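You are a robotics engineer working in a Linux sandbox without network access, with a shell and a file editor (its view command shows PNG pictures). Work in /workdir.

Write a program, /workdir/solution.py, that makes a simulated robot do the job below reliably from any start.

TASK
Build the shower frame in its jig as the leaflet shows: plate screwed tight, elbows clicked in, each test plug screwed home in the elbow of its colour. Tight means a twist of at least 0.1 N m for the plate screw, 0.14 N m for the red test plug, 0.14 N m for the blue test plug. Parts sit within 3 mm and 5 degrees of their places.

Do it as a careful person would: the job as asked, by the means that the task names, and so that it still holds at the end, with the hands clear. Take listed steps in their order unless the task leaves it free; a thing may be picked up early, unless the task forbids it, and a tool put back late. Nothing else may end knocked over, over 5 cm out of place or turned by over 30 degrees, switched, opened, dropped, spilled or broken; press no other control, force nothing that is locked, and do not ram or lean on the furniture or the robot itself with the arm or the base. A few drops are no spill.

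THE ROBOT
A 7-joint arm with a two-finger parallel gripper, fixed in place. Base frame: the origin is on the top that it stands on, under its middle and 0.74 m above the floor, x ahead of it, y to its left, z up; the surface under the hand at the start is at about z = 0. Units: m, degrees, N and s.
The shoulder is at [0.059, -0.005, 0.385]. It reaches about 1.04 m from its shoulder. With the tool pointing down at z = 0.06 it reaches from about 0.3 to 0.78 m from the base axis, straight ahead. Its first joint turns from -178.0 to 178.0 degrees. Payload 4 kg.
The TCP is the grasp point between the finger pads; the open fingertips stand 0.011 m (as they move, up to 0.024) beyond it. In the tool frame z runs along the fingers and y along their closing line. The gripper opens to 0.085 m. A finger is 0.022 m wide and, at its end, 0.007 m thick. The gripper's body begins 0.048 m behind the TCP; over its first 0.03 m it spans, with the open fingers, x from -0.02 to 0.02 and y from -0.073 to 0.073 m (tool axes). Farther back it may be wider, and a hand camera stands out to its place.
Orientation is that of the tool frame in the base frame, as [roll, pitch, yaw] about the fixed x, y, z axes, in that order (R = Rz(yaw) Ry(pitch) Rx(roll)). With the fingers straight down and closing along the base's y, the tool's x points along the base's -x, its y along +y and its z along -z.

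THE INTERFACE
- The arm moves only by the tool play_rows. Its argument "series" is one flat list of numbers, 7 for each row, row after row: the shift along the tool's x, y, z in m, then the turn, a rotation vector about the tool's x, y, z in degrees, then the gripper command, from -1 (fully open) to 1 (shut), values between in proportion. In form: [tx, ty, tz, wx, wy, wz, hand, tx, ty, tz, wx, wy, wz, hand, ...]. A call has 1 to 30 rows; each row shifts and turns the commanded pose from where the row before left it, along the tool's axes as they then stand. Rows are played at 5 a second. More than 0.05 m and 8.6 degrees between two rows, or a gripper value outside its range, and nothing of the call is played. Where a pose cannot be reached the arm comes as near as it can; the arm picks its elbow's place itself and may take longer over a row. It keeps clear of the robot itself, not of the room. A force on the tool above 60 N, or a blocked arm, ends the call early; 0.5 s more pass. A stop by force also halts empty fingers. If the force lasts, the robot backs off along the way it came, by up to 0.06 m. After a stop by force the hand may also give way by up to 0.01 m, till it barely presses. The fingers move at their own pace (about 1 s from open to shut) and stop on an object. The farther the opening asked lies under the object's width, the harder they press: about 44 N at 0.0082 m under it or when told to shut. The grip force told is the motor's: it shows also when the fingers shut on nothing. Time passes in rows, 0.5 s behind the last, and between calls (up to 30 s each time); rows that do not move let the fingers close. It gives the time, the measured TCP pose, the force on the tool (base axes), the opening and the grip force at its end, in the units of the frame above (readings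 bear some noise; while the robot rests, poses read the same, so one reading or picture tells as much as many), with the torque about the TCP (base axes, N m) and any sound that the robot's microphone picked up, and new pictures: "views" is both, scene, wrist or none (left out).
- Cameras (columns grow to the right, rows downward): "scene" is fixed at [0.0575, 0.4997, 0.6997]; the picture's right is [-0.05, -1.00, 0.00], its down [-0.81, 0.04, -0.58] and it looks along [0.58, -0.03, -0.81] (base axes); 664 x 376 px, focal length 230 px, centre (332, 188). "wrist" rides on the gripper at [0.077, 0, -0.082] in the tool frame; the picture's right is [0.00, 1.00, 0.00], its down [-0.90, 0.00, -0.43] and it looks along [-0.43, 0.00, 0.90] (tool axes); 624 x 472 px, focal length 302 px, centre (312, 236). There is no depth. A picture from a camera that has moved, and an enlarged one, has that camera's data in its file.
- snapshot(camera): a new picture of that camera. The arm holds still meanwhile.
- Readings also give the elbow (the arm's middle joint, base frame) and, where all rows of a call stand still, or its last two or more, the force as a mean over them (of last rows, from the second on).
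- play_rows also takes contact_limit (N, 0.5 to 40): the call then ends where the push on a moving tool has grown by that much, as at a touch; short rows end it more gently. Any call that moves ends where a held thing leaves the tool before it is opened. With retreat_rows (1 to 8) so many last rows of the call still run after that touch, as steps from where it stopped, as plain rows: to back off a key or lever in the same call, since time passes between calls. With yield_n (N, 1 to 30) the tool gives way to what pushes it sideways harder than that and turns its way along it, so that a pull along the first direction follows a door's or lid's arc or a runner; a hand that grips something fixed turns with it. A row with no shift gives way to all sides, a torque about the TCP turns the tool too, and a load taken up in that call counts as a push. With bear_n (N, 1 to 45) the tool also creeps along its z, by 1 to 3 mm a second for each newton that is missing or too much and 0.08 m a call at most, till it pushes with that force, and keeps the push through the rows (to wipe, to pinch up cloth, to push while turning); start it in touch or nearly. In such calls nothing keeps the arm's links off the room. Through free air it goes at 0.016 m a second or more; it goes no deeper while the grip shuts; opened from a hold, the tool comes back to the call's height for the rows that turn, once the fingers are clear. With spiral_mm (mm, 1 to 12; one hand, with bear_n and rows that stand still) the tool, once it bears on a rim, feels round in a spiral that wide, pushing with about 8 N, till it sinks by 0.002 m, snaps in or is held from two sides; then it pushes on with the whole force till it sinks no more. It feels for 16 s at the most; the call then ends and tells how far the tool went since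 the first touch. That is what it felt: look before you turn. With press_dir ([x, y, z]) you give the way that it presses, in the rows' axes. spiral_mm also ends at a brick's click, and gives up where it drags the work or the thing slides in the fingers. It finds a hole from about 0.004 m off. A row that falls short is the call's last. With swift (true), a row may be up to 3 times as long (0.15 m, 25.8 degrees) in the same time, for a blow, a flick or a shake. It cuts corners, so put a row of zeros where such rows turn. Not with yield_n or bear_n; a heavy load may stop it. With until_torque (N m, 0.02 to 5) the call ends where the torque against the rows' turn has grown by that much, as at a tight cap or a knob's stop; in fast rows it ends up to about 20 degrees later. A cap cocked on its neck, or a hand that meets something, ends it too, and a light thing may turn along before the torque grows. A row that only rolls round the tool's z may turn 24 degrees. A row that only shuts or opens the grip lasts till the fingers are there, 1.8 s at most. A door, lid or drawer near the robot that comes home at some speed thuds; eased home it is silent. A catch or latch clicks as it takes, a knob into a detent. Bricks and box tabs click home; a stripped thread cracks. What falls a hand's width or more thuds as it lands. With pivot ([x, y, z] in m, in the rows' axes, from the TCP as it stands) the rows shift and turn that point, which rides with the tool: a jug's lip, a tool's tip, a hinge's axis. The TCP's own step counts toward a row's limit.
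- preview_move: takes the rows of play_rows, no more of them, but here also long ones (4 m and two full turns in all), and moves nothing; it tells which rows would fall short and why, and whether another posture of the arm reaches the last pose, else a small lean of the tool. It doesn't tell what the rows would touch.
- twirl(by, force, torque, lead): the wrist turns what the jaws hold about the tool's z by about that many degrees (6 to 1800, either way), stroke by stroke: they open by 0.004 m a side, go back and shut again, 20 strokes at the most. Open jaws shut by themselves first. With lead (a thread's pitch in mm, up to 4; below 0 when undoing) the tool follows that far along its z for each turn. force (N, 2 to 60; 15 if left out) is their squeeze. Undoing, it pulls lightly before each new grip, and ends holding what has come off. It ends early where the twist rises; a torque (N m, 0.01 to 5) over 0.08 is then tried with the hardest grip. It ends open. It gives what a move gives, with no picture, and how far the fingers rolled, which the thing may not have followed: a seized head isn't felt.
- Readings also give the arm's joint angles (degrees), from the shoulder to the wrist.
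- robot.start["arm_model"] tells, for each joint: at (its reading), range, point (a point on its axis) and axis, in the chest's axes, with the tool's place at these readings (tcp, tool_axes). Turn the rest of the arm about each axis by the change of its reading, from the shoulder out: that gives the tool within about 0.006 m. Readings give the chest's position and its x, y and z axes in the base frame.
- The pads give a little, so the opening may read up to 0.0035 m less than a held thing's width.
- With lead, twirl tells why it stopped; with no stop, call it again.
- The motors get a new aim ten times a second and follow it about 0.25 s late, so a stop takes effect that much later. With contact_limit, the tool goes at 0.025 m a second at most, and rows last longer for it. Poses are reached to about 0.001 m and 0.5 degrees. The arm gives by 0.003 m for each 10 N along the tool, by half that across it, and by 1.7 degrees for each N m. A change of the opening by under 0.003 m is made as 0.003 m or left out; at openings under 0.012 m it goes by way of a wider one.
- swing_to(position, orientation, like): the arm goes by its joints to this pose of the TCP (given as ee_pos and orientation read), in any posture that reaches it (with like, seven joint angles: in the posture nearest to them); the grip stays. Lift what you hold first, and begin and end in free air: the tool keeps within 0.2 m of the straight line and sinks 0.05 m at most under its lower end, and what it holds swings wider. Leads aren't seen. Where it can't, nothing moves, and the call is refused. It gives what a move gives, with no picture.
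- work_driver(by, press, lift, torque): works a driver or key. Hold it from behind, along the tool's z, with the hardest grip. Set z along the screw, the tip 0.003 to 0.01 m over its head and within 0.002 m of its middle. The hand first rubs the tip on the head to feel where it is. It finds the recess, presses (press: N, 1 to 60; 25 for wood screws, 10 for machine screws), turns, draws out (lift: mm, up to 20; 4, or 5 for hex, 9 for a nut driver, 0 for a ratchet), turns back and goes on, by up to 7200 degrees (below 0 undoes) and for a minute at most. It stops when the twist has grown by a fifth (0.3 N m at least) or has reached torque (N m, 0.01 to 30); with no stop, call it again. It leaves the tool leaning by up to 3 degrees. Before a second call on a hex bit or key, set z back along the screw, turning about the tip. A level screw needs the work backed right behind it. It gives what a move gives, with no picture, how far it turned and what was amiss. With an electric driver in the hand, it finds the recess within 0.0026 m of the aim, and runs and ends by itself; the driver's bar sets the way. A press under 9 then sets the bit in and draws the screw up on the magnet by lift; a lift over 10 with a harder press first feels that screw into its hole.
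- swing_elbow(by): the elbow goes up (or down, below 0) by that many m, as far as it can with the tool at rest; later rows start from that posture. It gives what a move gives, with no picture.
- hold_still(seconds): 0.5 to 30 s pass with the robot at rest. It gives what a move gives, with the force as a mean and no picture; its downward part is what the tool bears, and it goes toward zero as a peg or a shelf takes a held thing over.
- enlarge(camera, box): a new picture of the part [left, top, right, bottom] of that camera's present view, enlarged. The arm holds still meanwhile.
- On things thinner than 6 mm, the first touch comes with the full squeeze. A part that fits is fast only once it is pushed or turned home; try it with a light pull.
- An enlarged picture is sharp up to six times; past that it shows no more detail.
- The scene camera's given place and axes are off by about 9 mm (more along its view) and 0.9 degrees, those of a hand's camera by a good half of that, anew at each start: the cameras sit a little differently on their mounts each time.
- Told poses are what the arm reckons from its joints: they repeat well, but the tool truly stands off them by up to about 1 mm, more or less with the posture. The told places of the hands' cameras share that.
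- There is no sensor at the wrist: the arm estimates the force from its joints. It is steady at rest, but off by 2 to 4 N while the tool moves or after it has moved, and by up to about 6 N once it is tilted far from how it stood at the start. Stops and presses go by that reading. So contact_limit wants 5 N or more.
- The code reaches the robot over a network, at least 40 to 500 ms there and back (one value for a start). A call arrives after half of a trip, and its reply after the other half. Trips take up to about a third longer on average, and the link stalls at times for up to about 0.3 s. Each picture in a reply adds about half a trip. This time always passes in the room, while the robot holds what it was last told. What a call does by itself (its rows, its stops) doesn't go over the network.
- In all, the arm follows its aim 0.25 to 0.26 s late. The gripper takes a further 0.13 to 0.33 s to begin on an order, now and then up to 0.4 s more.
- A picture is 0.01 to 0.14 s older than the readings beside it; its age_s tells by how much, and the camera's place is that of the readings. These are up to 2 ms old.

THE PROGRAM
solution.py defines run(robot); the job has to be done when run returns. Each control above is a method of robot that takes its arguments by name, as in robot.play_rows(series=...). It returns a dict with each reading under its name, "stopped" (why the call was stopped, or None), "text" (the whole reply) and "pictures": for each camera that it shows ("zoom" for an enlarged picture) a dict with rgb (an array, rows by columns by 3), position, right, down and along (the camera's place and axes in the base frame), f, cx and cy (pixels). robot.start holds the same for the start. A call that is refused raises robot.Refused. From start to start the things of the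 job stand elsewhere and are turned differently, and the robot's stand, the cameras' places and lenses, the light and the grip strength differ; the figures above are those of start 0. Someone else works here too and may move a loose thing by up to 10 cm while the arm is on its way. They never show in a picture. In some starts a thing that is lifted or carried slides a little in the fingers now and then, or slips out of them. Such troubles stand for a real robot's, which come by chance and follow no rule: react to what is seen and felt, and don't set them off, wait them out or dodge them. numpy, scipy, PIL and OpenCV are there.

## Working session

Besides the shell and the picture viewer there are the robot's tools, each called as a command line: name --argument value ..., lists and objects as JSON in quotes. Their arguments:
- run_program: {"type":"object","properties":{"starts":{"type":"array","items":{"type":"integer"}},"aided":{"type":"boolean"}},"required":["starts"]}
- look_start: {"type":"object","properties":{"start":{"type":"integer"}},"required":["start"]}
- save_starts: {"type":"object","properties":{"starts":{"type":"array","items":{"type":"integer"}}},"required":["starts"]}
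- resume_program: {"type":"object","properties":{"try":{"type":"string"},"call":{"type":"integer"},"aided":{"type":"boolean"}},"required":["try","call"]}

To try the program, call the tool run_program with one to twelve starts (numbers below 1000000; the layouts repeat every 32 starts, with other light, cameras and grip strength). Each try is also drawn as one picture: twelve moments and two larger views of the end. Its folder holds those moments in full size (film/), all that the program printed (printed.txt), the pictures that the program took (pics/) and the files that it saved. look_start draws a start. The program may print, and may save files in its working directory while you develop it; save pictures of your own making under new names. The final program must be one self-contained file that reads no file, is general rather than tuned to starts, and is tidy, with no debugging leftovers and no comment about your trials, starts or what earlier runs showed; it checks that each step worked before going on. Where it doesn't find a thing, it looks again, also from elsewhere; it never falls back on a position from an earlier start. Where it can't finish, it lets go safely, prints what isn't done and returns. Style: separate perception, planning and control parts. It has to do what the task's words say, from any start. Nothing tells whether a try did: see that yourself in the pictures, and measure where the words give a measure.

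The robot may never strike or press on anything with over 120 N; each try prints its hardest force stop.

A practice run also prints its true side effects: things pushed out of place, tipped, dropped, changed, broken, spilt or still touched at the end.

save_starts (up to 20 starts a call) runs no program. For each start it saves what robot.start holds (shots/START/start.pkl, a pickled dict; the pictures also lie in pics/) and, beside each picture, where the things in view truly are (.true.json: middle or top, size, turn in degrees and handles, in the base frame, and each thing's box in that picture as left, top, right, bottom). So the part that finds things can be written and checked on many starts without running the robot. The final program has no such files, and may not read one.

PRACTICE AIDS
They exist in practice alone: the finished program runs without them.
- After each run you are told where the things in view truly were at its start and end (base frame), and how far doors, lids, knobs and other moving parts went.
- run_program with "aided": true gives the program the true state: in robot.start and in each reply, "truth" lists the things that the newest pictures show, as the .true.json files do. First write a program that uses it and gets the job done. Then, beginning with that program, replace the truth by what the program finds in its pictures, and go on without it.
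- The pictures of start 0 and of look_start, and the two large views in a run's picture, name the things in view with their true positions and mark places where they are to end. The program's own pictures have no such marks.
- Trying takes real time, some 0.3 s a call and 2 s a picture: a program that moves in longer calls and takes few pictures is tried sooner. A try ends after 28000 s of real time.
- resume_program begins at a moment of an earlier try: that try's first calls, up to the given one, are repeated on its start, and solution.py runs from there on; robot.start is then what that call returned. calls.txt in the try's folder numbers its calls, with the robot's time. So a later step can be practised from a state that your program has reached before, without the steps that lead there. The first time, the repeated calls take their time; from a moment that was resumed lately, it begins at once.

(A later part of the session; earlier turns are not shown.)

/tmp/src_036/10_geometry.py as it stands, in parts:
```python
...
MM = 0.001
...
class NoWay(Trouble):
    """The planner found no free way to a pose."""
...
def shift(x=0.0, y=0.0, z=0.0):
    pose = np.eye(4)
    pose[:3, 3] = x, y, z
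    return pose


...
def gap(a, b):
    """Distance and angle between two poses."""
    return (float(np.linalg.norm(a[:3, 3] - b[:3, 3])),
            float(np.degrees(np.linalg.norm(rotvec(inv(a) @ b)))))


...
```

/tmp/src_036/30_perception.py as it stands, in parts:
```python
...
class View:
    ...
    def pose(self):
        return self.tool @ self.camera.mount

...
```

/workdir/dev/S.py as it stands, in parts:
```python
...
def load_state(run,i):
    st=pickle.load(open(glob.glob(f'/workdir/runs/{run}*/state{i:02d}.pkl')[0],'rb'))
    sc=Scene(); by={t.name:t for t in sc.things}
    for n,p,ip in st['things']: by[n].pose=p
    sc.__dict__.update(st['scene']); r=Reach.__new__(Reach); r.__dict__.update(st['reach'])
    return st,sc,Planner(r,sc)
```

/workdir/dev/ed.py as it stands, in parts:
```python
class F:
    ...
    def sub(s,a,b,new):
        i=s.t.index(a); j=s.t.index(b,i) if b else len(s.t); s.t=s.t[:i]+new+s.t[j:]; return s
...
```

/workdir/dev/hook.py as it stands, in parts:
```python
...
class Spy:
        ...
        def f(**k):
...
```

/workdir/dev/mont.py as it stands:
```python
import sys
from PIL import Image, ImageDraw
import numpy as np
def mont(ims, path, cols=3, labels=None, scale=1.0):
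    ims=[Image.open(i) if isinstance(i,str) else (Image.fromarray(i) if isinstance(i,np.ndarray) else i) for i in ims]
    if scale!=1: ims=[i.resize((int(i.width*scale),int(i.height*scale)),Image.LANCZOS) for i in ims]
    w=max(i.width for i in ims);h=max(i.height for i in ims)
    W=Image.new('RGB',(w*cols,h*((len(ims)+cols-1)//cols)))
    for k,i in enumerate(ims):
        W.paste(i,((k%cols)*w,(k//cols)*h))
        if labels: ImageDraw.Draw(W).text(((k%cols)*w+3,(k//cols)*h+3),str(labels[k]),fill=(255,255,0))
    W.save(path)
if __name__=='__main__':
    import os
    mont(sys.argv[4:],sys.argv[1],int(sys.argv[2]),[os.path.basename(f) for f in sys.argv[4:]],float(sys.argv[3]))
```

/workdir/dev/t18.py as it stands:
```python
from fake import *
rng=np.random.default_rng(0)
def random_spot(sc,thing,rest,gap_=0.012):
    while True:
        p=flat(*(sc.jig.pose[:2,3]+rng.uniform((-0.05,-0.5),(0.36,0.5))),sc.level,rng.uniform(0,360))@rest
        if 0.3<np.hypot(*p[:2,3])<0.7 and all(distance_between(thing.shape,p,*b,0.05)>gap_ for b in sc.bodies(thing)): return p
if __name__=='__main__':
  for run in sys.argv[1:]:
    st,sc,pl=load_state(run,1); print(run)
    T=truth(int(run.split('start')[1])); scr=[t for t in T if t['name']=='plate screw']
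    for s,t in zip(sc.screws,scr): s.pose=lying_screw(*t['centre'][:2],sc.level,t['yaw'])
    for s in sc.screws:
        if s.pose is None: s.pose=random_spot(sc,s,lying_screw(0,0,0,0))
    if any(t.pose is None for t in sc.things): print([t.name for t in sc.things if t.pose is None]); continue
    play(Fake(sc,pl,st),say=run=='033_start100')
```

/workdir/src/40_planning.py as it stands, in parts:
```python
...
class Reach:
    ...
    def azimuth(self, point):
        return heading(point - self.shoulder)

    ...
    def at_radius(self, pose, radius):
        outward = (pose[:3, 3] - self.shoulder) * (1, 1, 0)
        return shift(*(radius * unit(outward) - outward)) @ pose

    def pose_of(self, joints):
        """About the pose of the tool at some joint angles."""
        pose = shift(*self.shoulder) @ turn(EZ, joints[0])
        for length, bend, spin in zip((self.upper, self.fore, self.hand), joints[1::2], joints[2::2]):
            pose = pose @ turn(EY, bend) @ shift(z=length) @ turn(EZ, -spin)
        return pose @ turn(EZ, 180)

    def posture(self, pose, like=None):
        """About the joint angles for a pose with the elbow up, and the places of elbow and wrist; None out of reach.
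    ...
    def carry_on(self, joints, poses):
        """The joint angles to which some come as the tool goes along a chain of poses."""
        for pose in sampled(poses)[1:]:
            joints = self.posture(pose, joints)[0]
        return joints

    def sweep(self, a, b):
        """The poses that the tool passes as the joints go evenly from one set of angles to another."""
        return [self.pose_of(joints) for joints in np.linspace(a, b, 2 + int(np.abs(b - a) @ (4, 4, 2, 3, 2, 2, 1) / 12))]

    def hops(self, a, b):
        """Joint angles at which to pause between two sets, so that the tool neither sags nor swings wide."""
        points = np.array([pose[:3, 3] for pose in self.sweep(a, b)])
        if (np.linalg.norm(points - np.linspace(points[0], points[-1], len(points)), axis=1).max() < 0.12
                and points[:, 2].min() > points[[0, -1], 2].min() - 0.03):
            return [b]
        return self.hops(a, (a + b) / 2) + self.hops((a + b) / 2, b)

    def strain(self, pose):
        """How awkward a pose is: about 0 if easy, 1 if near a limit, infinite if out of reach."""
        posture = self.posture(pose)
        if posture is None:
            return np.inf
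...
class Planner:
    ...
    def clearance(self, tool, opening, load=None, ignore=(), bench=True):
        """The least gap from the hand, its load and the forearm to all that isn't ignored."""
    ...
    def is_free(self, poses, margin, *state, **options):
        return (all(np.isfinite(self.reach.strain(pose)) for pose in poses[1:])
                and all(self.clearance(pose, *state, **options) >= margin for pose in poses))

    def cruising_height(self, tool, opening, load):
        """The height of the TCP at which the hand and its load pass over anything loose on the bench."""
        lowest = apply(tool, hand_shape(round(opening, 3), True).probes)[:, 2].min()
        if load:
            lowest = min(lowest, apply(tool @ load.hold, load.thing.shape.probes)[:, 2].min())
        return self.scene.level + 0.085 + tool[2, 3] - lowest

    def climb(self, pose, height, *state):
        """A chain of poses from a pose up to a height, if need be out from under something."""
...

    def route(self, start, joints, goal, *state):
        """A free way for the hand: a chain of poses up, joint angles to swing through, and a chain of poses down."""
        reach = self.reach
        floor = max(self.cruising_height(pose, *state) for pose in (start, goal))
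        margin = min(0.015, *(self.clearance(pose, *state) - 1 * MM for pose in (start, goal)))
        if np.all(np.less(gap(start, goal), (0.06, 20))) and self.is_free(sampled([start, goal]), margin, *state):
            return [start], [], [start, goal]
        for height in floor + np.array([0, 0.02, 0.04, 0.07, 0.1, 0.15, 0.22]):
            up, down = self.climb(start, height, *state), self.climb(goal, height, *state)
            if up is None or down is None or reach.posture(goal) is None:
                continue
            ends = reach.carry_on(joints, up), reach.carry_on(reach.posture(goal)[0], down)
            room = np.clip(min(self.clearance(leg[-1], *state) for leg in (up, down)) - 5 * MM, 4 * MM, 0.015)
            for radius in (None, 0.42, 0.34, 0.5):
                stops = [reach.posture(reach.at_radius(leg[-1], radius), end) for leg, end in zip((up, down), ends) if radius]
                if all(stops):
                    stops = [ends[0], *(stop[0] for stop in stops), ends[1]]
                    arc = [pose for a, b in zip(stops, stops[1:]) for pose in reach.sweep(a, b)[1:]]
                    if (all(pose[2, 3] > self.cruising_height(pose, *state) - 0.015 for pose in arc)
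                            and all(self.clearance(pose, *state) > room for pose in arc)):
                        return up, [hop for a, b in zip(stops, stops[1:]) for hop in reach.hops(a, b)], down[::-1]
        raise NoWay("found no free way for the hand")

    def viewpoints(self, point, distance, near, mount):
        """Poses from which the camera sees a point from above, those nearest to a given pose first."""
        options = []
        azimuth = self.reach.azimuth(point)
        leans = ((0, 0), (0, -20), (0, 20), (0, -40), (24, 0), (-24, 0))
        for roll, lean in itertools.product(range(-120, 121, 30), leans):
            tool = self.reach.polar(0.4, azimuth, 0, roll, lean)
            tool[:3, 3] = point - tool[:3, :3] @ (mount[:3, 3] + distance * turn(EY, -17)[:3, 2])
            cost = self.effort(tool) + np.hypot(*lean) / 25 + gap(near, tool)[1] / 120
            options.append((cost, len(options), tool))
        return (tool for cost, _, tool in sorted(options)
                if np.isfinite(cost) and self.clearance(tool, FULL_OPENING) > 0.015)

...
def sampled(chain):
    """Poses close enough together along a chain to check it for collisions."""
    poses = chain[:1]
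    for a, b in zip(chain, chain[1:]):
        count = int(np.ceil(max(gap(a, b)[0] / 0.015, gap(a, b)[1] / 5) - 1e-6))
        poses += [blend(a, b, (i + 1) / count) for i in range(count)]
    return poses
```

```bash
cd /workdir && cat src/20_parts.py src/42_grasps.py
```

```text
# =============================================================================
# The kit: shapes in millimetres, each standing on z = 0, and where they belong
# =============================================================================

SIDES = (-1, 1)
COLOURS = ("red", "blue")


def jig_shape():
    shape = Shape(4).box((-128, 128), (-182, 182), (0, 15))
    for stud, s in itertools.product((-135, 135), SIDES):
        stop = [(0, 15), (0, 29), (3, 33), (16, 33), (16, 15)]
        shape.prism([(stud + s * (19.8 + a), z) for a, z in stop], 0, -30, 30)
        shape.prism([(s * (110.8 + a), z) for a, z in stop], 1, stud - 19, stud + 19)
    return shape


def stand_shape():
    """The block with two holes, in which a screw can be stood upright."""
    shape = Shape(2).box((-40, 40), (-18, 18), (0, 15))
    return shape.circle((-22, 0, 15), 3.5, spacing=0.7).circle((22, 0, 15), 3.5, spacing=0.7)


def stud_shape():
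    housing = [(24.5, 63), (23, 61.4), (23, 47), (-23, 47), (-23, 61.4), (-24.5, 63)]
    outline = [(-110, 0), (110, 0), (110, 63), *[(at + x, z) for at in (60, -60) for x, z in housing], (-110, 63)]
    shape = Shape().prism(outline, 1, -19, 19, solid=False).box((-110, 110), (-19, 19), (0, 47), False)
    for x in ((-110, -84), (-36, 36), (84, 110)):
        shape.box(x, (-19, 19), (0, 63), False)
    return shape


def noggin_shape():
    notch = [(19.4, 0), (19.4, 16), (-19.4, 16), (-19.4, 0)]
    outline = [(-170, 32), (170, 32), (170, 0), *[(at + x, z) for at in (135, -135) for x, z in notch], (-170, 0)]
    shape = Shape().prism(outline, 1, -22.5, 22.5, solid=False).box((-170, 170), (-22.5, 22.5), (16, 32), False)
    for x in ((-170, -154.4), (-115.6, 115.6), (154.4, 170)):
        shape.box(x, (-22.5, 22.5), (0, 32), False)
    return shape


def with_inserts(shape):
    for x, radius in itertools.product((-25, 25), (3.3, 6.05)):
        shape.circle((x, 0, 32), radius, spacing=1)
    return shape


def with_clips(shape):
    shape.spacing = 2
    jaw = [(13, 32), (13, 57), (11, 57), (8, 52.7), (8, 41)]
    for at in (-75, 75):
        outline = [(at + x, z) for x, z in jaw] + [(at - x, z) for x, z in jaw[::-1]]
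        shape.prism(outline, 1, -8, 8, solid=False).box((at - 13, at + 13), (-8, 8), (32, 41), False)
        for s in SIDES:
            shape.prism([(at + s * x, z) for x, z in jaw[:4] + [(8, 32)]], 1, -8, 8, edges=False)
    return shape


def plate_shape():
    """The blue ring lies towards +x, the long flange towards +y."""
    shape = Shape(2.5).box((-103.7, 103.7), (-26, 26), (0, 3))
    shape.box((-103.7, 103.7), (23.8, 26), (3, 19)).box((-45.3, 45.3), (-26, -23.8), (3, 19))
    for s in SIDES:
        shape.circle((s * 25, 0, 3), 3.95, spacing=0.8)
        for radius in (18.75, 22):
            shape.circle((s * 75, 0, 7), radius, spacing=2)
    return shape


def screw_shape():
    """The head sits on z = 0 and the shank hangs below it."""
    shape = Shape(0.4).rod((0, 0), 5.42, 2, 0, 2.9).rod((0, 0), 2.85, 2, -15.2, 0, ())
    return shape.circle((0, 0, 4.15), 4.3).circle((0, 0, -16), 2.2)


def lying_screw(x, y, z, yaw):
    """The pose of a screw that rests on its head's rim and its tip, the head towards yaw."""
    return flat(x, y, z + 5.4 * MM, yaw) @ turn(EY, 79)


def bore_shape():
    """The mouth of a threaded insert."""
    return Shape(0.4).circle((0, 0, 0), 3.3)


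def elbow_shape():
    """The socket stands on the origin and the tail runs along +x."""
    shape = Shape(2).rod((0, 0), 18, 2, 0, 4).rod((0, 0), 13.8, 2, 4, 40, (1,)).circle((0, 0, 40), 11)
    shape.rod((0, 14), 9.1, 0, 14, 32, (1,)).rod((0, 14), 7.5, 0, 32, 150, ()).rod((0, 14), 14, 0, 150, 180)
    return shape.circle((50, 0, 14), 7.55, 0).circle((85, 0, 14), 7.55, 0)


def plug_shape():
    """The wing runs along x."""
    shape = Shape(1.2).rod((0, 0), 10.3, 2, 0, 12.3, (0,)).rod((0, 0), 16, 2, 12.3, 16.5)
    return shape.box((-16.7, 16.7), (-4.8, 4.8), (16.5, 37))


def leaflet_shape():
    """The leaflet leans back along +x from its foot at the origin."""
    shape = Shape(8).loop([(0, -210, 1), (0, 210, 1), (190, 210, 265), (190, -210, 265)])
    return shape.prism([(0, 0), (195, 0), (195, 267), (188, 267), (0, 3)], 1, -210, 210, edges=False)


def driver_shape():
    """The handle lies round the origin and the shaft runs along +x."""
    shape = Shape().rod((0, 15), 3, 0, 54, 150, ()).rod((0, 15), 15, 0, -35, 5, (), solid=False)
    return shape.box((-54, 54), (-18, 18), (0, 33), False)


def room_shape():
    """The limits of the work area, behind the jig and to its right."""
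    shape = Shape().box((450, 2000), (-2000, 2000), (-1000, 2000), False)
    return shape.box((-2000, 2000), (-2000, -720), (-1000, 2000), False)


def pedestal_shape():
    """The robot's own foot, base plate, column and mast."""
    shape = Shape().box((-120, 124), (-133, 220), (72, 104), False).rod((25, 0), 85, 2, 0, 72, ())
    return shape.rod((60, 0), 52, 2, 104, 440, ()).rod((-40, 175), 45, 2, 104, 900, ())


def fingertip(opening):
    """How far the fingertips stand beyond the TCP at an opening."""
    return MM * float(np.interp(opening / MM, (0, 11, 30, 50, 60, 70, 78, 85),
                                (24.3, 24.2, 23.3, 20.8, 18.8, 16.2, 13.6, 11)))


@functools.lru_cache(maxsize=64)
def hand_shape(opening, whole=False):
    """The fingers in the tool frame, or the whole hand with its cameras and the wrist."""
    half, tip = opening / MM / 2, fingertip(opening) / MM
    shape = Shape().box((-20, 20), (-38, 38), (-80, -48 if whole else -60), False)
    for s in SIDES:
        shape.box((-11, 11), sorted((s * half, s * (half + 7))), (tip - 38, tip), False)
        for rib in ([(6, 3.5), (11.3, 6), (13.2, 14), (13.2, 46), (6, 46)], [(6, 17), (12, 17), (28, 46), (6, 46)]):
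            shape.prism([(s * (half + y), tip - z) for y, z in rib], 0, -8, 8, edges=False)
        links = [(half + 1, tip - 48), (half + 3, tip - 38), (half + 14, tip - 38), (half + 32, tip - 48),
                 (min(half + 58, 73), -75), (8, -80)]
        shape.prism([(s * y, z) for y, z in links], 0, -20, 20, edges=False)
    if whole:
        shape.rod((0, 0), 39, 2, -125, -76, ()).rod((0, 0), 47, 2, -350, -125, ())
        shape.box((55, 99), (-18, 18), (-115, -66), False).box((28, 74), (-48, 48), (-178, -113), False)
        shape.box((-68, -30), (-22, 22), (-117, -62), False)
    return shape


def pad_edges(opening):
    """The crisp edges of the two finger pads in the tool frame."""
    shape, half, tip = Shape(0.8), opening / MM / 2, fingertip(opening) / MM
    for s in SIDES:
        shape.line((-11, s * half, tip - 30), (-11, s * half, tip - 6))
        shape.line((-5, s * half, tip), (5, s * half, tip))
        shape.line((11, s * (half + 1.52), tip - 35), (11, s * (half + 1.52), tip - 6))
        shape.line((11, s * (half + 6.53), tip - 33), (11, s * (half + 6.53), tip - 6))
        shape.line((11, s * (half + 2.5), tip - 37.5), (11, s * (half + 6), tip - 37.5), 0.3)
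    return shape


Load = collections.namedtuple("Load", "thing hold width")


class Grasp(collections.namedtuple("Grasp", "tool width spares cost rough askew", defaults=[False, np.eye(4)])):
    """The tool's pose in a thing's axes. The hand may come askew to that; closing then tips the thing into line."""

    def on(self, thing):
        return thing.pose @ self.tool @ self.askew


def pinches(spots, width, leans=(0,), spares=(10, 6, 3.5)):
    """Grasps in a thing's axes that close across it. A spot is (x, y, z of the fingertips, yaw, cost)."""
    grasps = []
    for (x, y, z, yaw, cost), flip, lean in itertools.product(spots, (0, 180), leans):
        sine = np.sin(np.radians(lean))
        tips = flat(x * MM, y * MM, z * MM, yaw + flip) @ shift(-9 * MM * sine, 0, 8 * MM * abs(sine))
        tool = tips @ turn(EY, lean) @ tool_down((0, 0, fingertip(width * MM)), 0)
        grasps.append(Grasp(tool, width * MM, [spare * MM for spare in spares], cost + abs(lean) / 25))
    return grasps


def or_askew(grasps):
    """The grasps, and the same with the hand tipped sideways, away from something that stands close by."""
    def tipped(grasp, degrees):
        tips = shift(z=fingertip(grasp.width) - 6 * MM)
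        return grasp._replace(askew=tips @ turn(EX, degrees) @ inv(tips), cost=grasp.cost + abs(degrees) / 4,
                              spares=[grasp.spares[-1] + abs(degrees) / 8 * MM])

    return grasps + [tipped(grasp, degrees) for grasp in grasps for degrees in (7, -7, 13, -13)]


LEANS = (0, 12, -12, 24, -24, 36, -36)


def stud_grasps():
    return or_askew(pinches([(0, 0, 38, 0, 0), (0, 0, 46, 0, 0.7)], 38, LEANS))


def noggin_grasps():
    return or_askew(pinches([(0, 0, 7, 0, 0), (0, 0, 18, 0, 0.7), (20, 0, 7, 0, 1), (-20, 0, 7, 0, 1)], 45, LEANS))


def plate_grasps():
    across = pinches([(0, 0, 4, 0, 0), (15, 0, 4, 0, 0.5), (-15, 0, 4, 0, 0.5)], 52, LEANS, (8, 4, 2.5))
    flanges = pinches([(0, 24.9, 5, 0, 1), (0, -24.9, 5, 0, 1.3)], 2.2, LEANS, (8, 6))
    return across + flanges


def slanted_screw_grasps():
    """The pads' lower corners take a lying screw's head, so that the shank stands out well before the tips."""
    grasps, depth = [], 3 * MM
    for slant, cost in ((50, 0), (46, 0.4), (42, 1)):
        sine, cosine = np.sin(np.radians(slant)), np.cos(np.radians(slant))
        aside = 11 * MM + (depth * cosine - 5.6 * MM) / sine
        tool = (shift(z=1.7 * MM) @ turn(EY, slant - 79) @ tool_down((0, 0, 0), 180)
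                @ shift(aside, 0, depth - fingertip(11 * MM)))
        grasps.append(Grasp(tool, 11 * MM, (5 * MM, 3 * MM), cost))
    return grasps


def upright_screw_grasps(yaws):
    return pinches([(0, 0, -2.7, yaw, 0) for yaw in yaws], 11, spares=(4, 3))


def lying_screw_grasps():
    """From above: across the head, or else roughly, closing in any direction on whatever comes between the pads."""
    grasps = pinches([(x, 0, -5.4, 0, abs(x - 1.5) / 10) for x in (1.5, -5, 8)], 11, (0, 15, -15, 30, -30), (5, 3, 2))
    for yaw, aside in itertools.product(range(15, 180, 15), (0, -3, 3, -6, 6, -9, 9)):
        sine, cosine = np.sin(np.radians(yaw)), np.cos(np.radians(yaw))
        outline = np.array([(4, 4), (4, -4), (0, 5.4), (0, -5.4), (-16, 2.5), (-16, -2.5)]) @ (-sine, cosine)
        along, across = np.mean([outline.min(), outline.max()]), aside - 4 * cosine
        spot = across * cosine - along * sine, across * sine + along * cosine, -5.4, yaw, 1.5 + (aside / 8) ** 2
        grasps += [grasp._replace(rough=True) for grasp in pinches([spot], np.ptp(outline), (0, 20, -20), (4, 2))]
    return [grasp._replace(tool=turn(EY, -79) @ grasp.tool) for grasp in grasps]


def elbow_grasps():
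    return pinches([(90, 0, 4, 0, 0), (72, 0, 4, 0, 0.5), (50, 0, 4, 0, 1)], 15, LEANS)


def plug_grasps():
    return pinches([(0, 0, 18, 0, 0)], 9.6, LEANS) + pinches([(0, 0, 13, 90, 0.3)], 33.4, LEANS, (7, 4))


def all_round(centre, axis, width, depths, cost=0.0):
    """Grasps that close along an axis through a centre, from all sides, the fingertips at depths beyond it."""
    across = shift(*np.multiply(centre, MM)) @ inv(stood_on(np.array(axis, float))) @ turn(EX, 90)
    return [Grasp(frame @ turn(EY, side) @ shift(z=depth * MM - fingertip(width * MM)), width * MM,
                  (8 * MM, 4 * MM), cost + (depths[0] - depth) / 12) for side in range(0, 360, 15) for depth in depths
            for frame in (across, across @ turn(EX, 180))]


def tumbled_grasps(name):
    """Grasps for a part that may lie on any side."""
    def round_part(centre, axis, width, depths, cost=0.0):
        return [grasp for angle in range(0, 180, 20)
                for grasp in all_round(centre, turn(axis, angle)[:3, :3] @ EY, width, depths, cost)]

    if "stud" in name:
        return (all_round((0, 0, 31), EY, 38, (4, -6, -16)) + all_round((0, 0, 31.5), EZ, 63, (8, 0, -7))
                + [grasp for y in (0, -8, 8) for grasp in all_round((0, y, 55), EX, 72, (-2, -5), 0.5)])
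    if "noggin" in name:
        return [grasp for x in (0, -25, 25) for axis, width in ((EY, 45), (EZ, 32))
                for grasp in all_round((x, 0, 16), axis, width, (6, -1, -7), abs(x) / 25)]
    if "plate" in name:
        return (all_round((0, 0, 10), EY, 52, (6, 0))
                + [grasp for y in (-24.9, 24.9) for grasp in all_round((0, y, 11), EY, 2.2, (6, 2), 0.5)])
    if "elbow" in name:
        return ([grasp for x in (90, 60, 120) for grasp in round_part((x, 0, 14), EX, 15, (8, 4), abs(x - 90) / 40)]
                + round_part((0, 0, 30), EZ, 27.6, (6, 0), 1.5))
    return (all_round((0, 0, 28), EY, 9.6, (8, 2)) + all_round((0, 0, 27), EX, 33.4, (8, 2))
            + round_part((0, 0, 14.4), EZ, 32, (8, 3), 0.5))
```

```bash
cd /workdir/dev && cat ed.py && cat > /tmp/e1.py <<'EOF'
from ed import F
with F('src/40_planning.py') as f:
    f.sub('''    def sweep(self, a, b):''', '''    def hops(self, a, b):''', '''    def sweep(self, a, b):
        """The poses that the tool passes as the joints go evenly from one set of angles to another."""
        return [self.pose_of(joints) for joints in np.linspace(a, b, 2 + int(np.abs(b - a) @ (4, 4, 2, 3, 2, 2, 1) / 12))]

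    def detours(self, a, b):
        """Chains of joint angles from one set to another: straight, at other radii, and with the arm drawn up."""
        yield [a, b]
        for radius in (0.42, 0.34, 0.5):
            stops = [self.posture(self.at_radius(self.pose_of(end), radius), end) for end in (a, b)]
            if all(stops):
                yield [a, stops[0][0], stops[1][0], b]
        for lean, fold in ((12, 134), (0, 134), (-12, 134)):
            yield [a, *(np.r_[self.azimuth(self.pose_of(end)[:3, 3]), lean, 0, fold, end[4], np.clip(end[5], -25, 25), end[6]]
                        for end in (a, b)), b]

''')
    f.sub('''    def route(self, start''', '''    def viewpoints(''', '''    def route(self, start, joints, goal, *state):
        """A free way for the hand: a chain of poses up, joint angles to swing through, and a chain of poses down."""
        reach = self.reach
        floor = max(self.cruising_height(pose, *state) for pose in (start, goal))
        margin = min(0.015, *(self.clearance(pose, *state) - 1 * MM for pose in (start, goal)))
        if (np.all(np.less(gap(start, goal), (0.06, 20))) and self.is_free(sampled([start, goal]), margin, *state)
                and np.abs(reach.posture(goal, joints)[0][4:]).max() < 160):
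            return [start], [], [start, goal]
        for height in floor + np.array([0, 0.02, 0.04, 0.07, 0.1, 0.15, 0.22]):
            up, down = self.climb(start, height, *state), self.climb(goal, height, *state)
            if up is None or down is None or reach.posture(goal) is None:
                continue
            room = np.clip(min(self.clearance(leg[-1], *state) for leg in (up, down)) - 5 * MM, 4 * MM, 0.015)
            for stops in reach.detours(reach.carry_on(joints, up), reach.carry_on(reach.posture(goal)[0], down)):
                arcs = [reach.sweep(a, b) for a, b in zip(stops, stops[1:])]
                drift = np.linspace((up[-1] - arcs[0][0])[:3, 3], 0, len(arcs[0]))
                arc = [shift(*off) @ pose for off, pose in zip(drift, arcs[0])] + sum(arcs[1:], [])
                if (all(pose[2, 3] > self.cruising_height(pose, *state) - 0.015 for pose in arc)
                        and all(self.clearance(pose, *state) > room for pose in arc)):
                    return up, [hop for a, b in zip(stops, stops[1:]) for hop in reach.hops(a, b)], down[::-1]
        raise NoWay("found no free way for the hand")

''')
EOF
python /tmp/e1.py && python - <<'EOF'
import re
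s=open('/workdir/dev/S.py').read()
s=s.replace("    sc.__dict__.update(st['scene']); r=Reach","    sc.studs=[by[n] for n in st['studs']]\n    sc.__dict__.update(st['scene']); r=Reach")
open('/workdir/dev/S.py','w').write(s)
EOF
set -- $(cat /tmp/L); (python t18.py ${@:1:13} > /tmp/o1 2>&1 &  python t18.py ${@:14} > /tmp/o2 2>&1; wait); cut -c1-220 /tmp/o1 /tmp/o2
```

```text
class F:
    def __init__(s,p): s.p='/workdir/'+p; s.t=open(s.p).read()
    def rep(s,a,b):
        assert s.t.count(a)==1,(s.t.count(a),a); s.t=s.t.replace(a,b); return s
    def sub(s,a,b,new):
        i=s.t.index(a); j=s.t.index(b,i) if b else len(s.t); s.t=s.t[:i]+new+s.t[j:]; return s
    def __enter__(s): return s
    def __exit__(s,*a):
        if a[0] is None: open(s.p,'w').write(s.t)
033_start100
   1 right stud in the jig cpu2 rows138 sw9 ['lift c0.5 e1.6']
   2 left stud in the jig cpu1 rows98 sw15 ['lift c0.0 e0.0']
   3 drilled noggin on the studs cpu2 rows128 sw22 ['lift c0.0 e0.0']
   4 clip noggin on the studs cpu2 rows115 sw31 ['lift c0.5 e0.0']
   5 mixer plate on the drilled noggin cpu2 rows95 sw39 ['lift c1.0 e0.0']
   6 first plate screw in its insert cpu17 rows243 sw54 ['lift c1.5 e0.0', 'down t79', 'lift c0.0 e0.1', 'lift c0.0 e0.0']
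   7 second plate screw in its insert cpu17 rows265 sw72 ['lift c1.5 e0.0', 'down t79', 'lift c0.0 e0.5', 'lift c0.0 e0.0']
   8 first plate screw run down cpu0 rows27 sw73 []
   9 second plate screw run down cpu0 rows4 sw73 []
   10 mixer plate square cpu0 rows4 sw74 []
   11 first plate screw tight cpu0 rows4 sw75 []
   12 second plate screw tight cpu0 rows4 sw75 []
   13 red elbow clicked in cpu3 rows133 sw83 ['lift c0.5 e0.0']
   14 blue elbow clicked in cpu1 rows123 sw91 ['lift c0.5 e0.0']
   15 red test plug in its elbow cpu1 rows74 sw94 ['lift c0.0 e0.0']
   16 red test plug tight cpu0 rows39 sw95 []
   17 blue test plug in its elbow cpu1 rows74 sw98 ['lift c0.0 e0.0']
   18 blue test plug tight cpu0 rows43 sw100 []
   19 inspection of the frame cpu0 rows30 sw103 []
033_start101
033_start102
033_start103
033_start104
033_start105
033_start106
033_start107
033_start109
033_start111
034_start112
034_start113
034_start114
  FAIL 6 first plate screw in its insert NoWay('found no free way for the hand') ['insert_screw', 'stand_screw', 'line_up', 'travel', 'route'] ['lift c0.0 e0.0', 'down t79', 'lift c0.0 e1.3']
034_start115
034_start116
036_start117
036_start118
036_start119
036_start120
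036_start121
036_start122
   7 second plate screw in its insert cpu20 rows265 sw77 ['lift c0.6 e0.1', 'down t79', 'lift c0.0 e0.5', 'lift c0.0 e0.0']
036_start123
  FAIL 1 right stud in the jig Trouble('found no way to take the first stud') ['<lambda>', 'fit_stud', 'install', 'fetch', 'way_to_clear'] []
036_start124
036_start125
   6 first plate screw in its insert cpu32 rows286 sw50 ['lift c2.9 e0.0', 'down t79', 'lift c0.0 e0.5', 'lift c0.0 e0.0']
  FAIL 7 second plate screw in its insert NoWay('found no free way for the hand') ['insert_screw', 'stand_screw', 'line_up', 'travel', 'route'] ['lift c0.0 e2.5']
036_start126
036_start127
  FAIL 6 first plate screw in its insert NoWay('found no free way for the hand') ['insert_screw', 'stand_screw', 'line_up', 'travel', 'route'] ['lift c0.4 e1.8']Traceback (most recent call last):
  File "/tmp/e1.py", line 1, in <module>
    from ed import F
ModuleNotFoundError: No module named 'ed'
```

```bash
cd /workdir/dev && PYTHONPATH=. python /tmp/e1.py && python - <<'EOF'
s=open('/workdir/dev/S.py').read()
if 'sc.studs=' not in s: s=s.replace("    sc.__dict__.update(st['scene']); r=Reach","    sc.studs=[by[n] for n in st['studs']]\n    sc.__dict__.update(st['scene']); r=Reach")
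open('/workdir/dev/S.py','w').write(s)
EOF
(python t18.py 034_start114 036_start123 > /tmp/o1 2>&1 &  python t18.py 036_start125 036_start127 > /tmp/o2 2>&1; wait); cut -c1-220 /tmp/o1 /tmp/o2
```

```text
034_start114
036_start123
036_start125
   6 first plate screw in its insert cpu34 rows303 sw54 ['lift c2.9 e0.0', 'down t79', 'lift c0.0 e0.5', 'lift c0.0 e0.0']
036_start127
```

```bash
cd /workdir && cat dev/L dev/R; grep -n '!!!' runs/036_start12[125]/log.txt | cut -c1-200; grep -n -B22 '!!!' runs/036_start121/log.txt | cut -c1-230 | tail -30
```

```text
#!/bin/bash
# L run from to : compact log
python3 - "$@" <<'P'
import sys,re,glob
t=open(glob.glob(f'/workdir/runs/{sys.argv[1]}*/log.txt')[0]).read().split('\n'); a,b=sys.argv[2],sys.argv[3] if len(sys.argv)>3 else 'zzz'
on=False
for l in t:
    if l.startswith('=== '+a+' ') or l.startswith('  #'+a[1:]+' ') and a[0]=='c': on=True
    elif l.startswith('=== '+b+' ') or l.startswith('  #'+b[1:]+' ') and b[0]=='c': break
    if on:
        l=re.sub('the force on the tool changed.*got','contact',l); l=l.replace('play_rows','p').replace("'contact_limit': ",'cl').replace(', ',',')
        if len(sys.argv)<=4: l=re.sub(r' q\[.*?\] ez\S+','',l); l=re.sub(r' T\[.*?\]','',l)
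        print(l[:420])
P
#!/bin/bash
# R run : troubles, per-step call counts
for d in /workdir/runs/$1*; do echo "${d##*/} $(grep '^===' $d/log.txt | sed 's/=== \([0-9]*\).*call \([0-9]*\),.*/\2/' | awk 'NR>1{printf "%d ", $1-p}{p=$1}') $(grep '^===' $d/log.txt | tail -1 | grep -o 'cpu [0-9]*') sounds: $(grep -o 'heard.\{0,14\}' $d/log.txt | tr -cd 'a-z \n' | sed 's/heard *//' | cut -d' ' -f1 | tr '\n' ' ')"; done
runs/036_start121/log.txt:140:!!! mixer plate on the drilled noggin: the mixer plate stays 2 mm over its seat
runs/036_start122/log.txt:114:!!! clip noggin on the studs: the fingers closed to 49 mm on the clip noggin
runs/036_start125/log.txt:103:!!! drilled noggin on the studs: the drilled noggin doesn't sit in its place
runs/036_start125/log.txt:133:!!! drilled noggin on the studs: the drilled noggin doesn't sit in its place
118-  #115 play_rows 1  t230.8 [236.3, 215.3, 77.2] [179.9, 0.0, 90.1] F[-0.3, -0.1, -0.1] T[0.02, -0.13, 0.2] w55.2 g0 q[51, 41, 0, 139, 22, 0, 17] ez0.70
119-  #116 play_rows 6  t232.6 [236.5, 215.0, 126.6] [179.9, 0.0, 90.1] F[-0.8, -0.2, -1.8] T[0.1, 0.11, -0.14] w55.2 g0 q[45, 32, -8, 138, 21, 12, 18] ez0.74
120-  #117 play_rows 1  t234.0 [236.5, 215.0, 126.5] [179.9, 0.0, 90.1] F[-0.9, -0.3, -1.9] T[0.09, 0.1, -0.13] w85.1 g0 q[45, 32, -8, 138, 21, 12, 18] ez0.74
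121-  #118 play_rows 9  t236.5 [241.3, 236.2, 302.0] [179.9, -0.2, 80.7] F[-1.7, -1.2, -0.9] T[0.13, -0.01, -0.14] w85.1 g0 q[33, 8, -22, 120, 4, 52, 24] ez0.80
122-  #120 play_rows 19  t241.2 [252.1, 200.3, 301.8] [179.9, 0.1, -39.3] F[-0.4, -0.2, -0.9] T[0.04, 0.14, -0.06] w85.1 g0 q[37, 4, -9, 124, 1, 52, -86] ez0.80
123- fit18 refit clip noggin s0.78 n1133 (236.3 215.8 46.8 y90.03 t0.2) d[ 0.39 -0.23  0.5 ][-0.18  0.01 -0.02]
124-  truth housed stud [0.296, 0.351, 0.047] 180.0 t0; housed stud [0.296, 0.081, 0.047] 0.0 t0; drilled noggin [0.357, 0.216, 0.062] 90.0 t0; clip noggin [0.237, 0.216, 0.075] 90.0 t0; mixer plate [0.482, 0.336, 0.01] -95.0 t0; 
125-=== 5 mixer plate on the drilled noggin (call 121, cpu 26)
126-  #122 play_rows 20  t246.6 [484.9, 357.4, 167.1] [179.9, 0.0, 85.2] F[-0.3, -0.1, -0.7] T[-0.16, 0.12, -0.2] w85.1 g0 q[24, 51, -30, 80, 28, 56, 25] ez0.65
127- fit19 refit mixer plate s0.78 n797 (481.4 335.2 -1.3 y-94.87 t0.0) d[-0.26  0.45 -2.29][0. 0. 0.]
128-  #124 play_rows 1  t248.1 [484.8, 357.4, 167.2] [179.8, 0.0, 85.2] F[-0.3, -0.1, -0.6] T[-0.16, 0.13, -0.21] w68.3 g0 q[24, 51, -30, 80, 28, 56, 25] ez0.65
129-  #125 play_rows 10  t250.8 [481.1, 334.9, 46.2] [179.9, 0.0, 85.2] F[-0.3, -0.1, -0.5] T[-0.11, 0.05, 0.19] w68.3 g0 q[25, 61, -24, 86, 33, 40, 22] ez0.59
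130- fit20 refit mixer plate s0.71 n739 (481.4 335.7 -0.5 y-94.84 t0.0) d[-0.54  0.    0.79][0.   0.   0.02]
131-  #127 play_rows 4  t252.4 [481.9, 335.6, 47.3] [179.8, 0.0, 85.2] F[0.6, 0.2, -0.3] T[-0.13, 0.12, 0.07] w68.3 g0 q[25, 60, -24, 86, 33, 40, 22] ez0.59
132-  #128 play_rows 7 {'contact_limit': 9} t254.5 [481.1, 335.7, 23.5] [179.9, 0.0, 85.2] F[-1.0, 0.4, 0.4] T[0.06, -0.01, -0.04] w68.3 g0 q[26, 63, -23, 86, 34, 38, 21] ez0.58
133-  #129 play_rows 1  t256.4 [480.9, 335.6, 23.6] [180.0, -0.1, 85.3] F[-1.6, -0.6, 0.6] T[0.57, 0.05, 0.14] w52.0 g55 q[26, 63, -23, 86, 34, 38, 21] ez0.58
134-  #130 play_rows 5  t258.0 [481.5, 335.7, 35.8] [-179.9, 0.0, 85.2] F[-0.9, 0.3, -4.2] T[0.11, -0.02, -0.07] w52.0 g56 q[25, 62, -23, 86, 33, 39, 22] ez0.59
135-  #132 play_rows 17  t262.6 [296.3, 215.9, 152.4] [-179.9, 0.1, 89.8] F[1.5, 0.1, -3.6] T[0.06, 0.38, 0.11] w52.0 g55 q[22, 32, -27, 128, 33, 26, 14] ez0.74
136-  #134 play_rows 7  t264.9 [355.7, 215.9, 122.7] [179.9, -0.3, 89.9] F[-0.6, -0.3, -4.4] T[-0.19, 0.08, -0.15] w52.0 g55 q[19, 39, -24, 121, 36, 26, 20] ez0.71
137- fit21 refit drilled noggin s0.93 n180 (356.3 215.4 46.4 y89.97 t0.0) d[-0.36 -0.18  0.13][ 0.    0.   -0.08]
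138-  #136 play_rows 5  t267.1 [356.2, 215.9, 107.6] [179.9, -0.2, 89.9] F[-1.2, -0.6, -3.0] T[0.08, -0.11, -0.03] w52.0 g56 q[20, 41, -22, 122, 37, 24, 18] ez0.70
139-  #137 play_rows 6 {'contact_limit': 10} t268.9 [356.0, 215.9, 105.0] [179.9, -0.3, 89.9] F[-0.8, -0.4, -3.1] T[0.1, 0.02, 0.05] w52.0 g56 q[20, 41, -21, 122, 38, 23, 18] ez0.70 stopped in row 6: the force on the tool changed 
140:!!! mixer plate on the drilled noggin: the mixer plate stays 2 mm over its seat
```

```bash
cd /workdir && grep -n -B12 -A1 'drilled noggin doesn' runs/036_start125/log.txt | cut -c1-210 | grep -v 'play_rows [0-9]*  t' ; grep -n 'truth' runs/036_start125/log.txt | sed -n 3,5p | cut -c1-700
```

```text
93- fit11 refit second stud s0.70 n249 (296.2 -20.1 15.3 y-0.09 t0.0) d[-0.26  0.05  0.56][ 0.   0.  -0.1]
94- fit12 refit first stud s0.80 n186 (296.7 249.6 14.8 y179.98 t0.0) d[-0.04 -0.36 -0.16][0.   0.   0.03]
96-  #93 play_rows 21 {'contact_limit': 10} t184.6 [356.6, 114.9, 75.3] [-179.9, 0.0, 90.0] F[-2.5, 1.5, 5.3] T[-0.43, -0.57, 0.08] w44.8 g52 q[10, 44, -15, 131, 57, 12, 13] ez0.69
102- fit13 refit drilled noggin s0.74 n822 (356.6 114.7 48.7 y89.91 t0.4) d[ 0.04 -0.18  2.67][ 0.1  -0.35  0.01]
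103:!!! drilled noggin on the studs: the drilled noggin doesn't sit in its place
104- hunt drilled noggin (356.6 114.7 48.7 y89.91 t0.4)
--
123- fit16 refit second stud s0.69 n255 (295.9 -20.3 15.5 y-0.09 t0.0) d[-0.31 -0.21  0.21][0. 0. 0.]
124- fit17 refit first stud s0.78 n183 (296.9 249.2 14.8 y179.90 t0.0) d[-0.21  0.32 -0.07][ 0.    0.   -0.09]
126-  #126 play_rows 21 {'contact_limit': 10} t244.8 [356.1, 114.7, 74.9] [179.9, 0.1, 89.7] F[-3.1, -0.4, 3.5] T[0.15, -0.39, 0.08] w44.8 g52 q[14, 43, -10, 131, 46, 9, 23] ez0.69
132- fit18 refit drilled noggin s0.73 n823 (356.3 114.8 48.6 y89.54 t0.4) d[0.46 0.11 2.43][ 0.07 -0.42 -0.24]
133:!!! drilled noggin on the studs: the drilled noggin doesn't sit in its place
134- hunt drilled noggin (356.3 114.8 48.6 y89.54 t0.4)
79:  truth housed stud [0.296, 0.251, 0.047] 180.0 t0; housed stud [0.296, -0.019, 0.047] 0.0 t0; drilled noggin [0.255, 0.437, 0.016] 11.0 t0; clip noggin [0.351, 0.333, 0.029] -3.0 t0; mixer plate [0.468, 0.171, 0.01] -83.0 t0; plate screw [0.509, 0.006, 0.004] 101.0 t79; red elbow tail [0.278, -0.257, 0.02] -95.0 t0; red test plug [0.43, -0.197, 0.019] -55.0 t0; plate screw [0.484, -0.099, 0.004] -74.0 t79; blue elbow tail [0.269, -0.195, 0.02] -90.0 t0; blue test plug [0.467, -0.258, 0.019] 169.0 t0; leaflet [0.634, 0.115, 0.133] -90.0 t0;
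109:  truth drilled noggin [0.356, 0.115, 0.062] 90.0 t0; clip noggin [0.351, 0.333, 0.029] -3.0 t0;
139:  truth drilled noggin [0.356, 0.115, 0.062] 90.0 t0; clip noggin [0.351, 0.333, 0.029] -3.0 t0;
```

```bash
cd /workdir/dev && cat ../src/30_perception.py
```

```text
# =============================================================================
# Perception: pictures of the hand's camera, and shapes fitted to their edges
# =============================================================================

class Camera:
    """The hand's camera and its place in the tool frame, which is told only roughly."""

    def __init__(self):
        self.mount = shift(0.077, 0, -0.082) @ turn(EZ, 90) @ turn(EX, -25.5)

    def calibrate(self, views):
        """Corrects the mount from the finger pads and from overlapping views. Returns the bench's height."""
        middle = np.median([view.rgb for view in views], axis=0).astype(np.uint8)
        fingers = View(dict(views[0].picture, rgb=middle), np.eye(4), views[0].opening, self)
        pads = pad_edges(fingers.opening)

        def shift_to_pads(starts, slack):
            fits = [fit(pads, shift(*(start * self.mount[:3, 2])), [fingers], (*slack, 0, 0, 0),
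                        frame=self.mount, free=True) for start in starts]
            best = max(fits, key=lambda found: found.support)
            if best.support < 0.5:
                raise Trouble("the finger pads don't show clearly enough to calibrate the camera")
            self.mount = inv(best.pose) @ self.mount

        def meet(rotation):
            a, b = (tools[pairs[:, i].astype(int)] @ twist([0, 0, 0, *rotation]) @ self.mount for i in (0, 1))
            ray_a = unit(np.einsum("nij,nj->ni", a[:, :3, :3], pairs[:, 2:5]))
            ray_b = unit(np.einsum("nij,nj->ni", b[:, :3, :3], pairs[:, 5:8]))
            across, base = np.cross(ray_a, ray_b), b[:, :3, 3] - a[:, :3, 3]
            sine = np.linalg.norm(across, axis=1).clip(1e-6)
            reach = np.sum(np.cross(base, ray_b) * across, axis=1) / sine ** 2
            return np.sum(base * across, axis=1) / sine, a[:, 2, 3] + reach * ray_a[:, 2], sine

        shift_to_pads(np.arange(-30, 31, 6) * MM, (0.018, 0.018, 0.005))
        tools, pairs = np.array([view.tool for view in views]), match_features(views)
        miss, height, sine = meet(np.zeros(3))
        pairs = pairs[(np.abs(miss) < 0.03) & (sine > 0.2) & (np.abs(height - 0.1) < 0.2)]
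        if len(pairs) < 30:
            raise Trouble("too few features to calibrate the camera")
        for _ in range(2):
            found = least_squares(lambda x: meet(x)[0], np.zeros(3), loss="cauchy", f_scale=0.7 * MM, x_scale=0.01)
            self.mount = twist([0, 0, 0, *found.x]) @ self.mount
            shift_to_pads([0], (MM, MM, MM))
        miss, height, _ = meet(np.zeros(3))
        return float(np.median(np.r_[0, height[(np.abs(miss) < 1.5 * MM) & (np.abs(height) < 4 * MM)]]))


class View:
    """A picture with the state of the hand when it was taken."""

    def __init__(self, picture, tool, opening, camera, load=None):
        self.picture, self.tool, self.opening, self.camera = picture, tool, opening, camera
        self.load = load
        self.rgb = np.asarray(picture["rgb"], np.uint8)
        self.focal, self.centre = picture["f"], np.array([picture["cx"], picture["cy"]]) - 0.5
        self.size = np.array(self.rgb.shape[1::-1])
        self.tones = (4000 * cv2.GaussianBlur(np.sqrt(self.rgb.astype(np.float32) + 10), (0, 0), 0.7)).astype(np.uint16)
        self.hand = hand_shape(round(opening, 4))

    @property
    def pose(self):
        return self.tool @ self.camera.mount

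    def project(self, points):
        """Pixels and depths of points in the base frame."""
        local = apply(inv(self.pose), points)
        depth = local[:, 2].clip(min=1e-3)
        return local[:, :2] / depth[:, None] * self.focal + self.centre, depth

    def rays(self, pixels):
        """Directions through pixels, in the camera's axes."""
        return np.c_[(np.asarray(pixels) - self.centre) / self.focal, np.ones(len(pixels))]

    def tone(self, pixels):
        """The colours at a grid of pixels, on a scale on which the grain is about even."""
        return cv2.remap(self.tones, pixels.astype(np.float32), None, cv2.INTER_LINEAR,
                         borderMode=cv2.BORDER_REPLICATE) / np.float32(4000)

    def carried(self, apart_from):
        """The thing in the fingers as a (shape, pose) pair in a list, unless it has the given shape."""
        if self.load is None or self.load.thing.shape is apart_from:
            return []
        return [(self.load.thing.shape, self.tool @ self.load.hold)]

    def shows(self, points, others=()):
        """Which points lie in the picture and behind neither the hand nor one of the (shape, pose) pairs."""
        pixels, depth = self.project(points)
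        seen = (depth > 0.02) & np.all((pixels > 3) & (pixels < self.size - 4), axis=1)
        eye = self.pose[:3, 3]
        for shape, pose, grow in [(self.hand, self.tool, 1 * MM)] + [(*other, -0.25 * MM) for other in others]:
            seen[seen] = ~shape.hides(apply(inv(pose), eye), apply(inv(pose), points[seen]), grow)
        return seen

    def open_pixels(self, others=()):
        """A mask of the pixels that the hand and the (shape, pose) pairs leave free."""
        mask = np.full(self.rgb.shape[:2], 255, np.uint8)
        for shape, pose, rim in [(self.hand, self.tool, 12)] + [(*other, 4) for other in others]:
            for corners in shape.corners:
                pixels, depth = self.project(apply(pose, corners))
                if shape is self.hand or depth.min() > 0.02:
                    hull = cv2.convexHull(pixels.clip(-5000, 5000).round().astype(np.int32))
                    cv2.polylines(cv2.fillConvexPoly(mask, hull, 0), [hull], True, 0, rim)
        return mask

    def box_round(self, points):
        """The part of the picture to enlarge so as to see these points in detail."""
        pixels = self.project(points)[0]
        low, high = pixels.min(0), pixels.max(0)
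        size = self.size * np.clip(((high - low + 16) / self.size).max(), 1 / 6, 1)
        corner = np.clip((low + high - size) / 2, 0, self.size - size)
        return [int(v) for v in (*corner, *(corner + size))]

    def edges_across(self, pixels, normals, reach):
        """Offsets (in pixels) and strengths (0 to 1) of the edges that cross each normal."""
        steps = np.arange(-reach - 2, reach + 3, dtype=np.float32)
        profile = 0
        for aside in (-1.5, 0, 1.5):
            at = (pixels + aside * normals[:, ::-1] * (-1, 1))[:, None] + steps[:, None] * normals[:, None]
            profile = profile + self.tone(at) / 3
        slope = np.linalg.norm(profile[:, 2:] - profile[:, :-2], axis=2)
        before, here, after = slope[:, :-2], slope[:, 1:-1], slope[:, 2:]
        peak = (here > before) & (here >= after)
        offsets = steps[2:-2] + peak * 0.5 * (before - after) / np.where(peak, before - 2 * here + after, -1)
        strengths = peak * here ** 2 / (here ** 2 + 0.6 ** 2)
        best = np.argsort(-strengths, axis=1)[:, :12]
        pad = ((0, 0), (0, 12 - best.shape[1]))
        return np.pad(np.take_along_axis(offsets, best, 1), pad), np.pad(np.take_along_axis(strengths, best, 1), pad)


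def looks_the_same(before, after, point, radius):
    """Whether the level patch round a point shows the same pattern in two views."""
    steps = np.linspace(-2.2 * radius, 2.2 * radius, 81)
    grid = point + np.stack([*np.meshgrid(steps, steps), np.zeros((81, 81))], axis=-1).reshape(-1, 3)
    patches = [view.tone(view.project(grid)[0].reshape(81, 81, 2)).mean(2) for view in (before, after)]
    a, b = [cv2.GaussianBlur(patch, (0, 0), 0.8) - cv2.GaussianBlur(patch, (0, 0), 3) for patch in patches]
    return cv2.matchTemplate(a, b[22:59, 22:59], cv2.TM_CCOEFF_NORMED).max() > 0.55


def match_features(views):
    """Rows of two view numbers and the two rays along which they see the same spot."""
    sift, found, pairs = cv2.SIFT_create(1800, contrastThreshold=0.01, enable_precise_upscale=True), [], []
    for view in views:
        spots, codes = sift.detectAndCompute(cv2.cvtColor(view.rgb, cv2.COLOR_RGB2GRAY), view.open_pixels())
        found.append((view.rays([spot.pt for spot in spots]), codes))
    for i, j in itertools.combinations(range(len(views)), 2):
        for best, second in cv2.BFMatcher().knnMatch(found[i][1], found[j][1], k=2):
            if best.distance < 0.72 * second.distance:
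                pairs.append((i, j, *found[i][0][best.queryIdx], *found[j][0][best.trainIdx]))
    return np.array(pairs).reshape(-1, 8)


class Fit(collections.namedtuple("Fit", "pose support count")):
    @property
    def merit(self):
        """The support, made less if only a few edge points were in sight."""
        return self.support * min(1, self.count / 170)


def gather_edges(shape, pose, views, frame, reach, others, free):
    """For each edge point in sight: its motion per change of the frame, nearby edges, and a pixel's size."""
    rows = []
    for view in views:
        eye = apply(inv(pose), view.pose[:3, 3])
        points, tangents = shape.outline_from(eye)
        seen = ~shape.hides(eye, points)
        points, tangents = apply(pose, points[seen]), tangents[seen] @ pose[:3, :3].T
        seen = np.ones(len(points), bool) if free else view.shows(points, [*others, *view.carried(shape)])
        sight = unit(points - view.pose[:3, 3])
        seen &= np.linalg.norm(np.cross(sight, tangents), axis=1) > 0.3
        if seen.sum() < 3:
            continue
        points, normals = points[seen], unit(np.cross(sight[seen], tangents[seen]))
        pixels, depth = view.project(points)
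        along = unit(view.project(points + 0.1 * MM * tangents[seen])[0] - pixels)
        across = along[:, ::-1] * (-1, 1)
        pixel = 0.1 * MM / np.sum((view.project(points + 0.1 * MM * normals)[0] - pixels) * across, axis=1)
        across, pixel = across * np.sign(pixel)[:, None], np.abs(pixel)
        offsets, strengths = view.edges_across(pixels, across, int(np.clip(reach / np.median(pixel), 4, 90)))
        motion = np.c_[normals @ frame[:3, :3], np.cross(points - frame[:3, 3], normals) @ frame[:3, :3]]
        rows.append((motion, offsets * pixel[:, None], strengths, pixel))
    return [np.concatenate(part) for part in zip(*rows)]


def grid_steps(spans, blur):
    return np.where(spans > blur, np.ceil(spans / blur), 0).astype(int)


def search_grid(motion, offsets, strengths, slack, levers, blur):
    """The change within the slack that lays the most edge points on edges."""
    counts = grid_steps(slack * levers, blur)
    pick = np.unique(np.linspace(0, len(motion) - 1, 500 if np.prod(2 * counts + 1) < 10000 else 250).astype(int))
    axes = [np.linspace(-s, s, 2 * n + 1) if n else [0] for s, n in zip(slack, counts)]
    grid = np.stack(np.meshgrid(*axes, indexing="ij"), axis=-1).reshape(-1, 6).astype(np.float32)
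    rates = motion[pick].T.astype(np.float32) / np.float32(blur / 2)
    half = int((np.abs(grid).max(0) @ np.abs(rates)).max()) + 1
    apart = (offsets[pick, None, :] - (np.arange(-half, half + 1) * blur / 2)[None, :, None]) / blur
    table = (strengths[pick, None, :] * np.exp(-0.5 * apart ** 2)).max(2).astype(np.float32)
    middles = np.arange(len(pick), dtype=np.float32) * table.shape[1] + np.float32(half + 0.5)
    scores = np.concatenate([table.take((grid[i:i + 500] @ rates + middles).astype(np.int32)).mean(1)
                             for i in range(0, len(grid), 500)])
    return grid[np.argmax(scores - 0.004 * np.sum((grid / slack.clip(1e-9)) ** 2, axis=1))].astype(float)


def fit(shape, pose, views, slack, others=(), frame=None, free=False, effort=9000):
    """Moves a shape till its edges lie on those in the views.

    slack tells how far it may be off: three shifts and three turns (degrees) in the frame, which is the
    shape's own unless given. The support is the share of the edge points in sight that found an edge.
    """
    frame = pose if frame is None else frame
    slack = np.r_[slack[:3], np.radians(slack[3:])]
    arms = apply(inv(frame) @ pose, np.vstack([shape.points, *[rod[0] for rod in shape.rods]]))
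    levers = np.r_[1, 1, 1, [np.delete(np.abs(arms), i, 1).max() for i in range(3)]]
    loose, total, window = slack > 0, np.zeros(6), slack.copy()
    for _ in range(6):
        place = frame @ twist(total)
        span = np.linalg.norm(window * levers)
        edges = gather_edges(shape, place @ inv(frame) @ pose, views, place, span + 1 * MM, others, free)
        if not edges:
            return Fit(pose, 0.0, 0)
        motion, offsets, strengths, pixel = edges
        fine = np.hypot(0.7 * pixel, 0.15 * MM)
        blur = max(np.median(fine), (window * levers).max() / 12)
        while np.prod(2 * grid_steps(window * levers, blur) + 1) > effort:
            blur *= 1.1
        change = search_grid(motion, offsets, strengths, window, levers, blur)
        for width in np.geomspace(blur, blur / 3, 6):
            width = np.maximum(fine, width)
            pull = strengths * np.exp(-0.5 * ((offsets - (motion @ change)[:, None]) / width[:, None]) ** 2)
            nearest = np.take_along_axis(offsets, pull.argmax(1)[:, None], 1)[:, 0]
            weights, prior = pull.max(1) / width ** 2 / 4, 1 / slack[loose] ** 2
            normal = motion[:, loose].T @ (motion[:, loose] * weights[:, None]) + np.diag(prior)
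            change[loose] = np.linalg.solve(normal, motion[:, loose].T @ (weights * nearest) - prior * total[loose])
        total += change
        if blur <= np.median(fine) and np.abs(change * levers).max() < np.median(fine):
            break
        window = np.minimum(window, (2.5 * blur if blur > np.median(fine) else 0) / levers)
    return Fit(frame @ twist(total) @ inv(frame) @ pose, float(pull.max(1).mean()), len(pixel))
```

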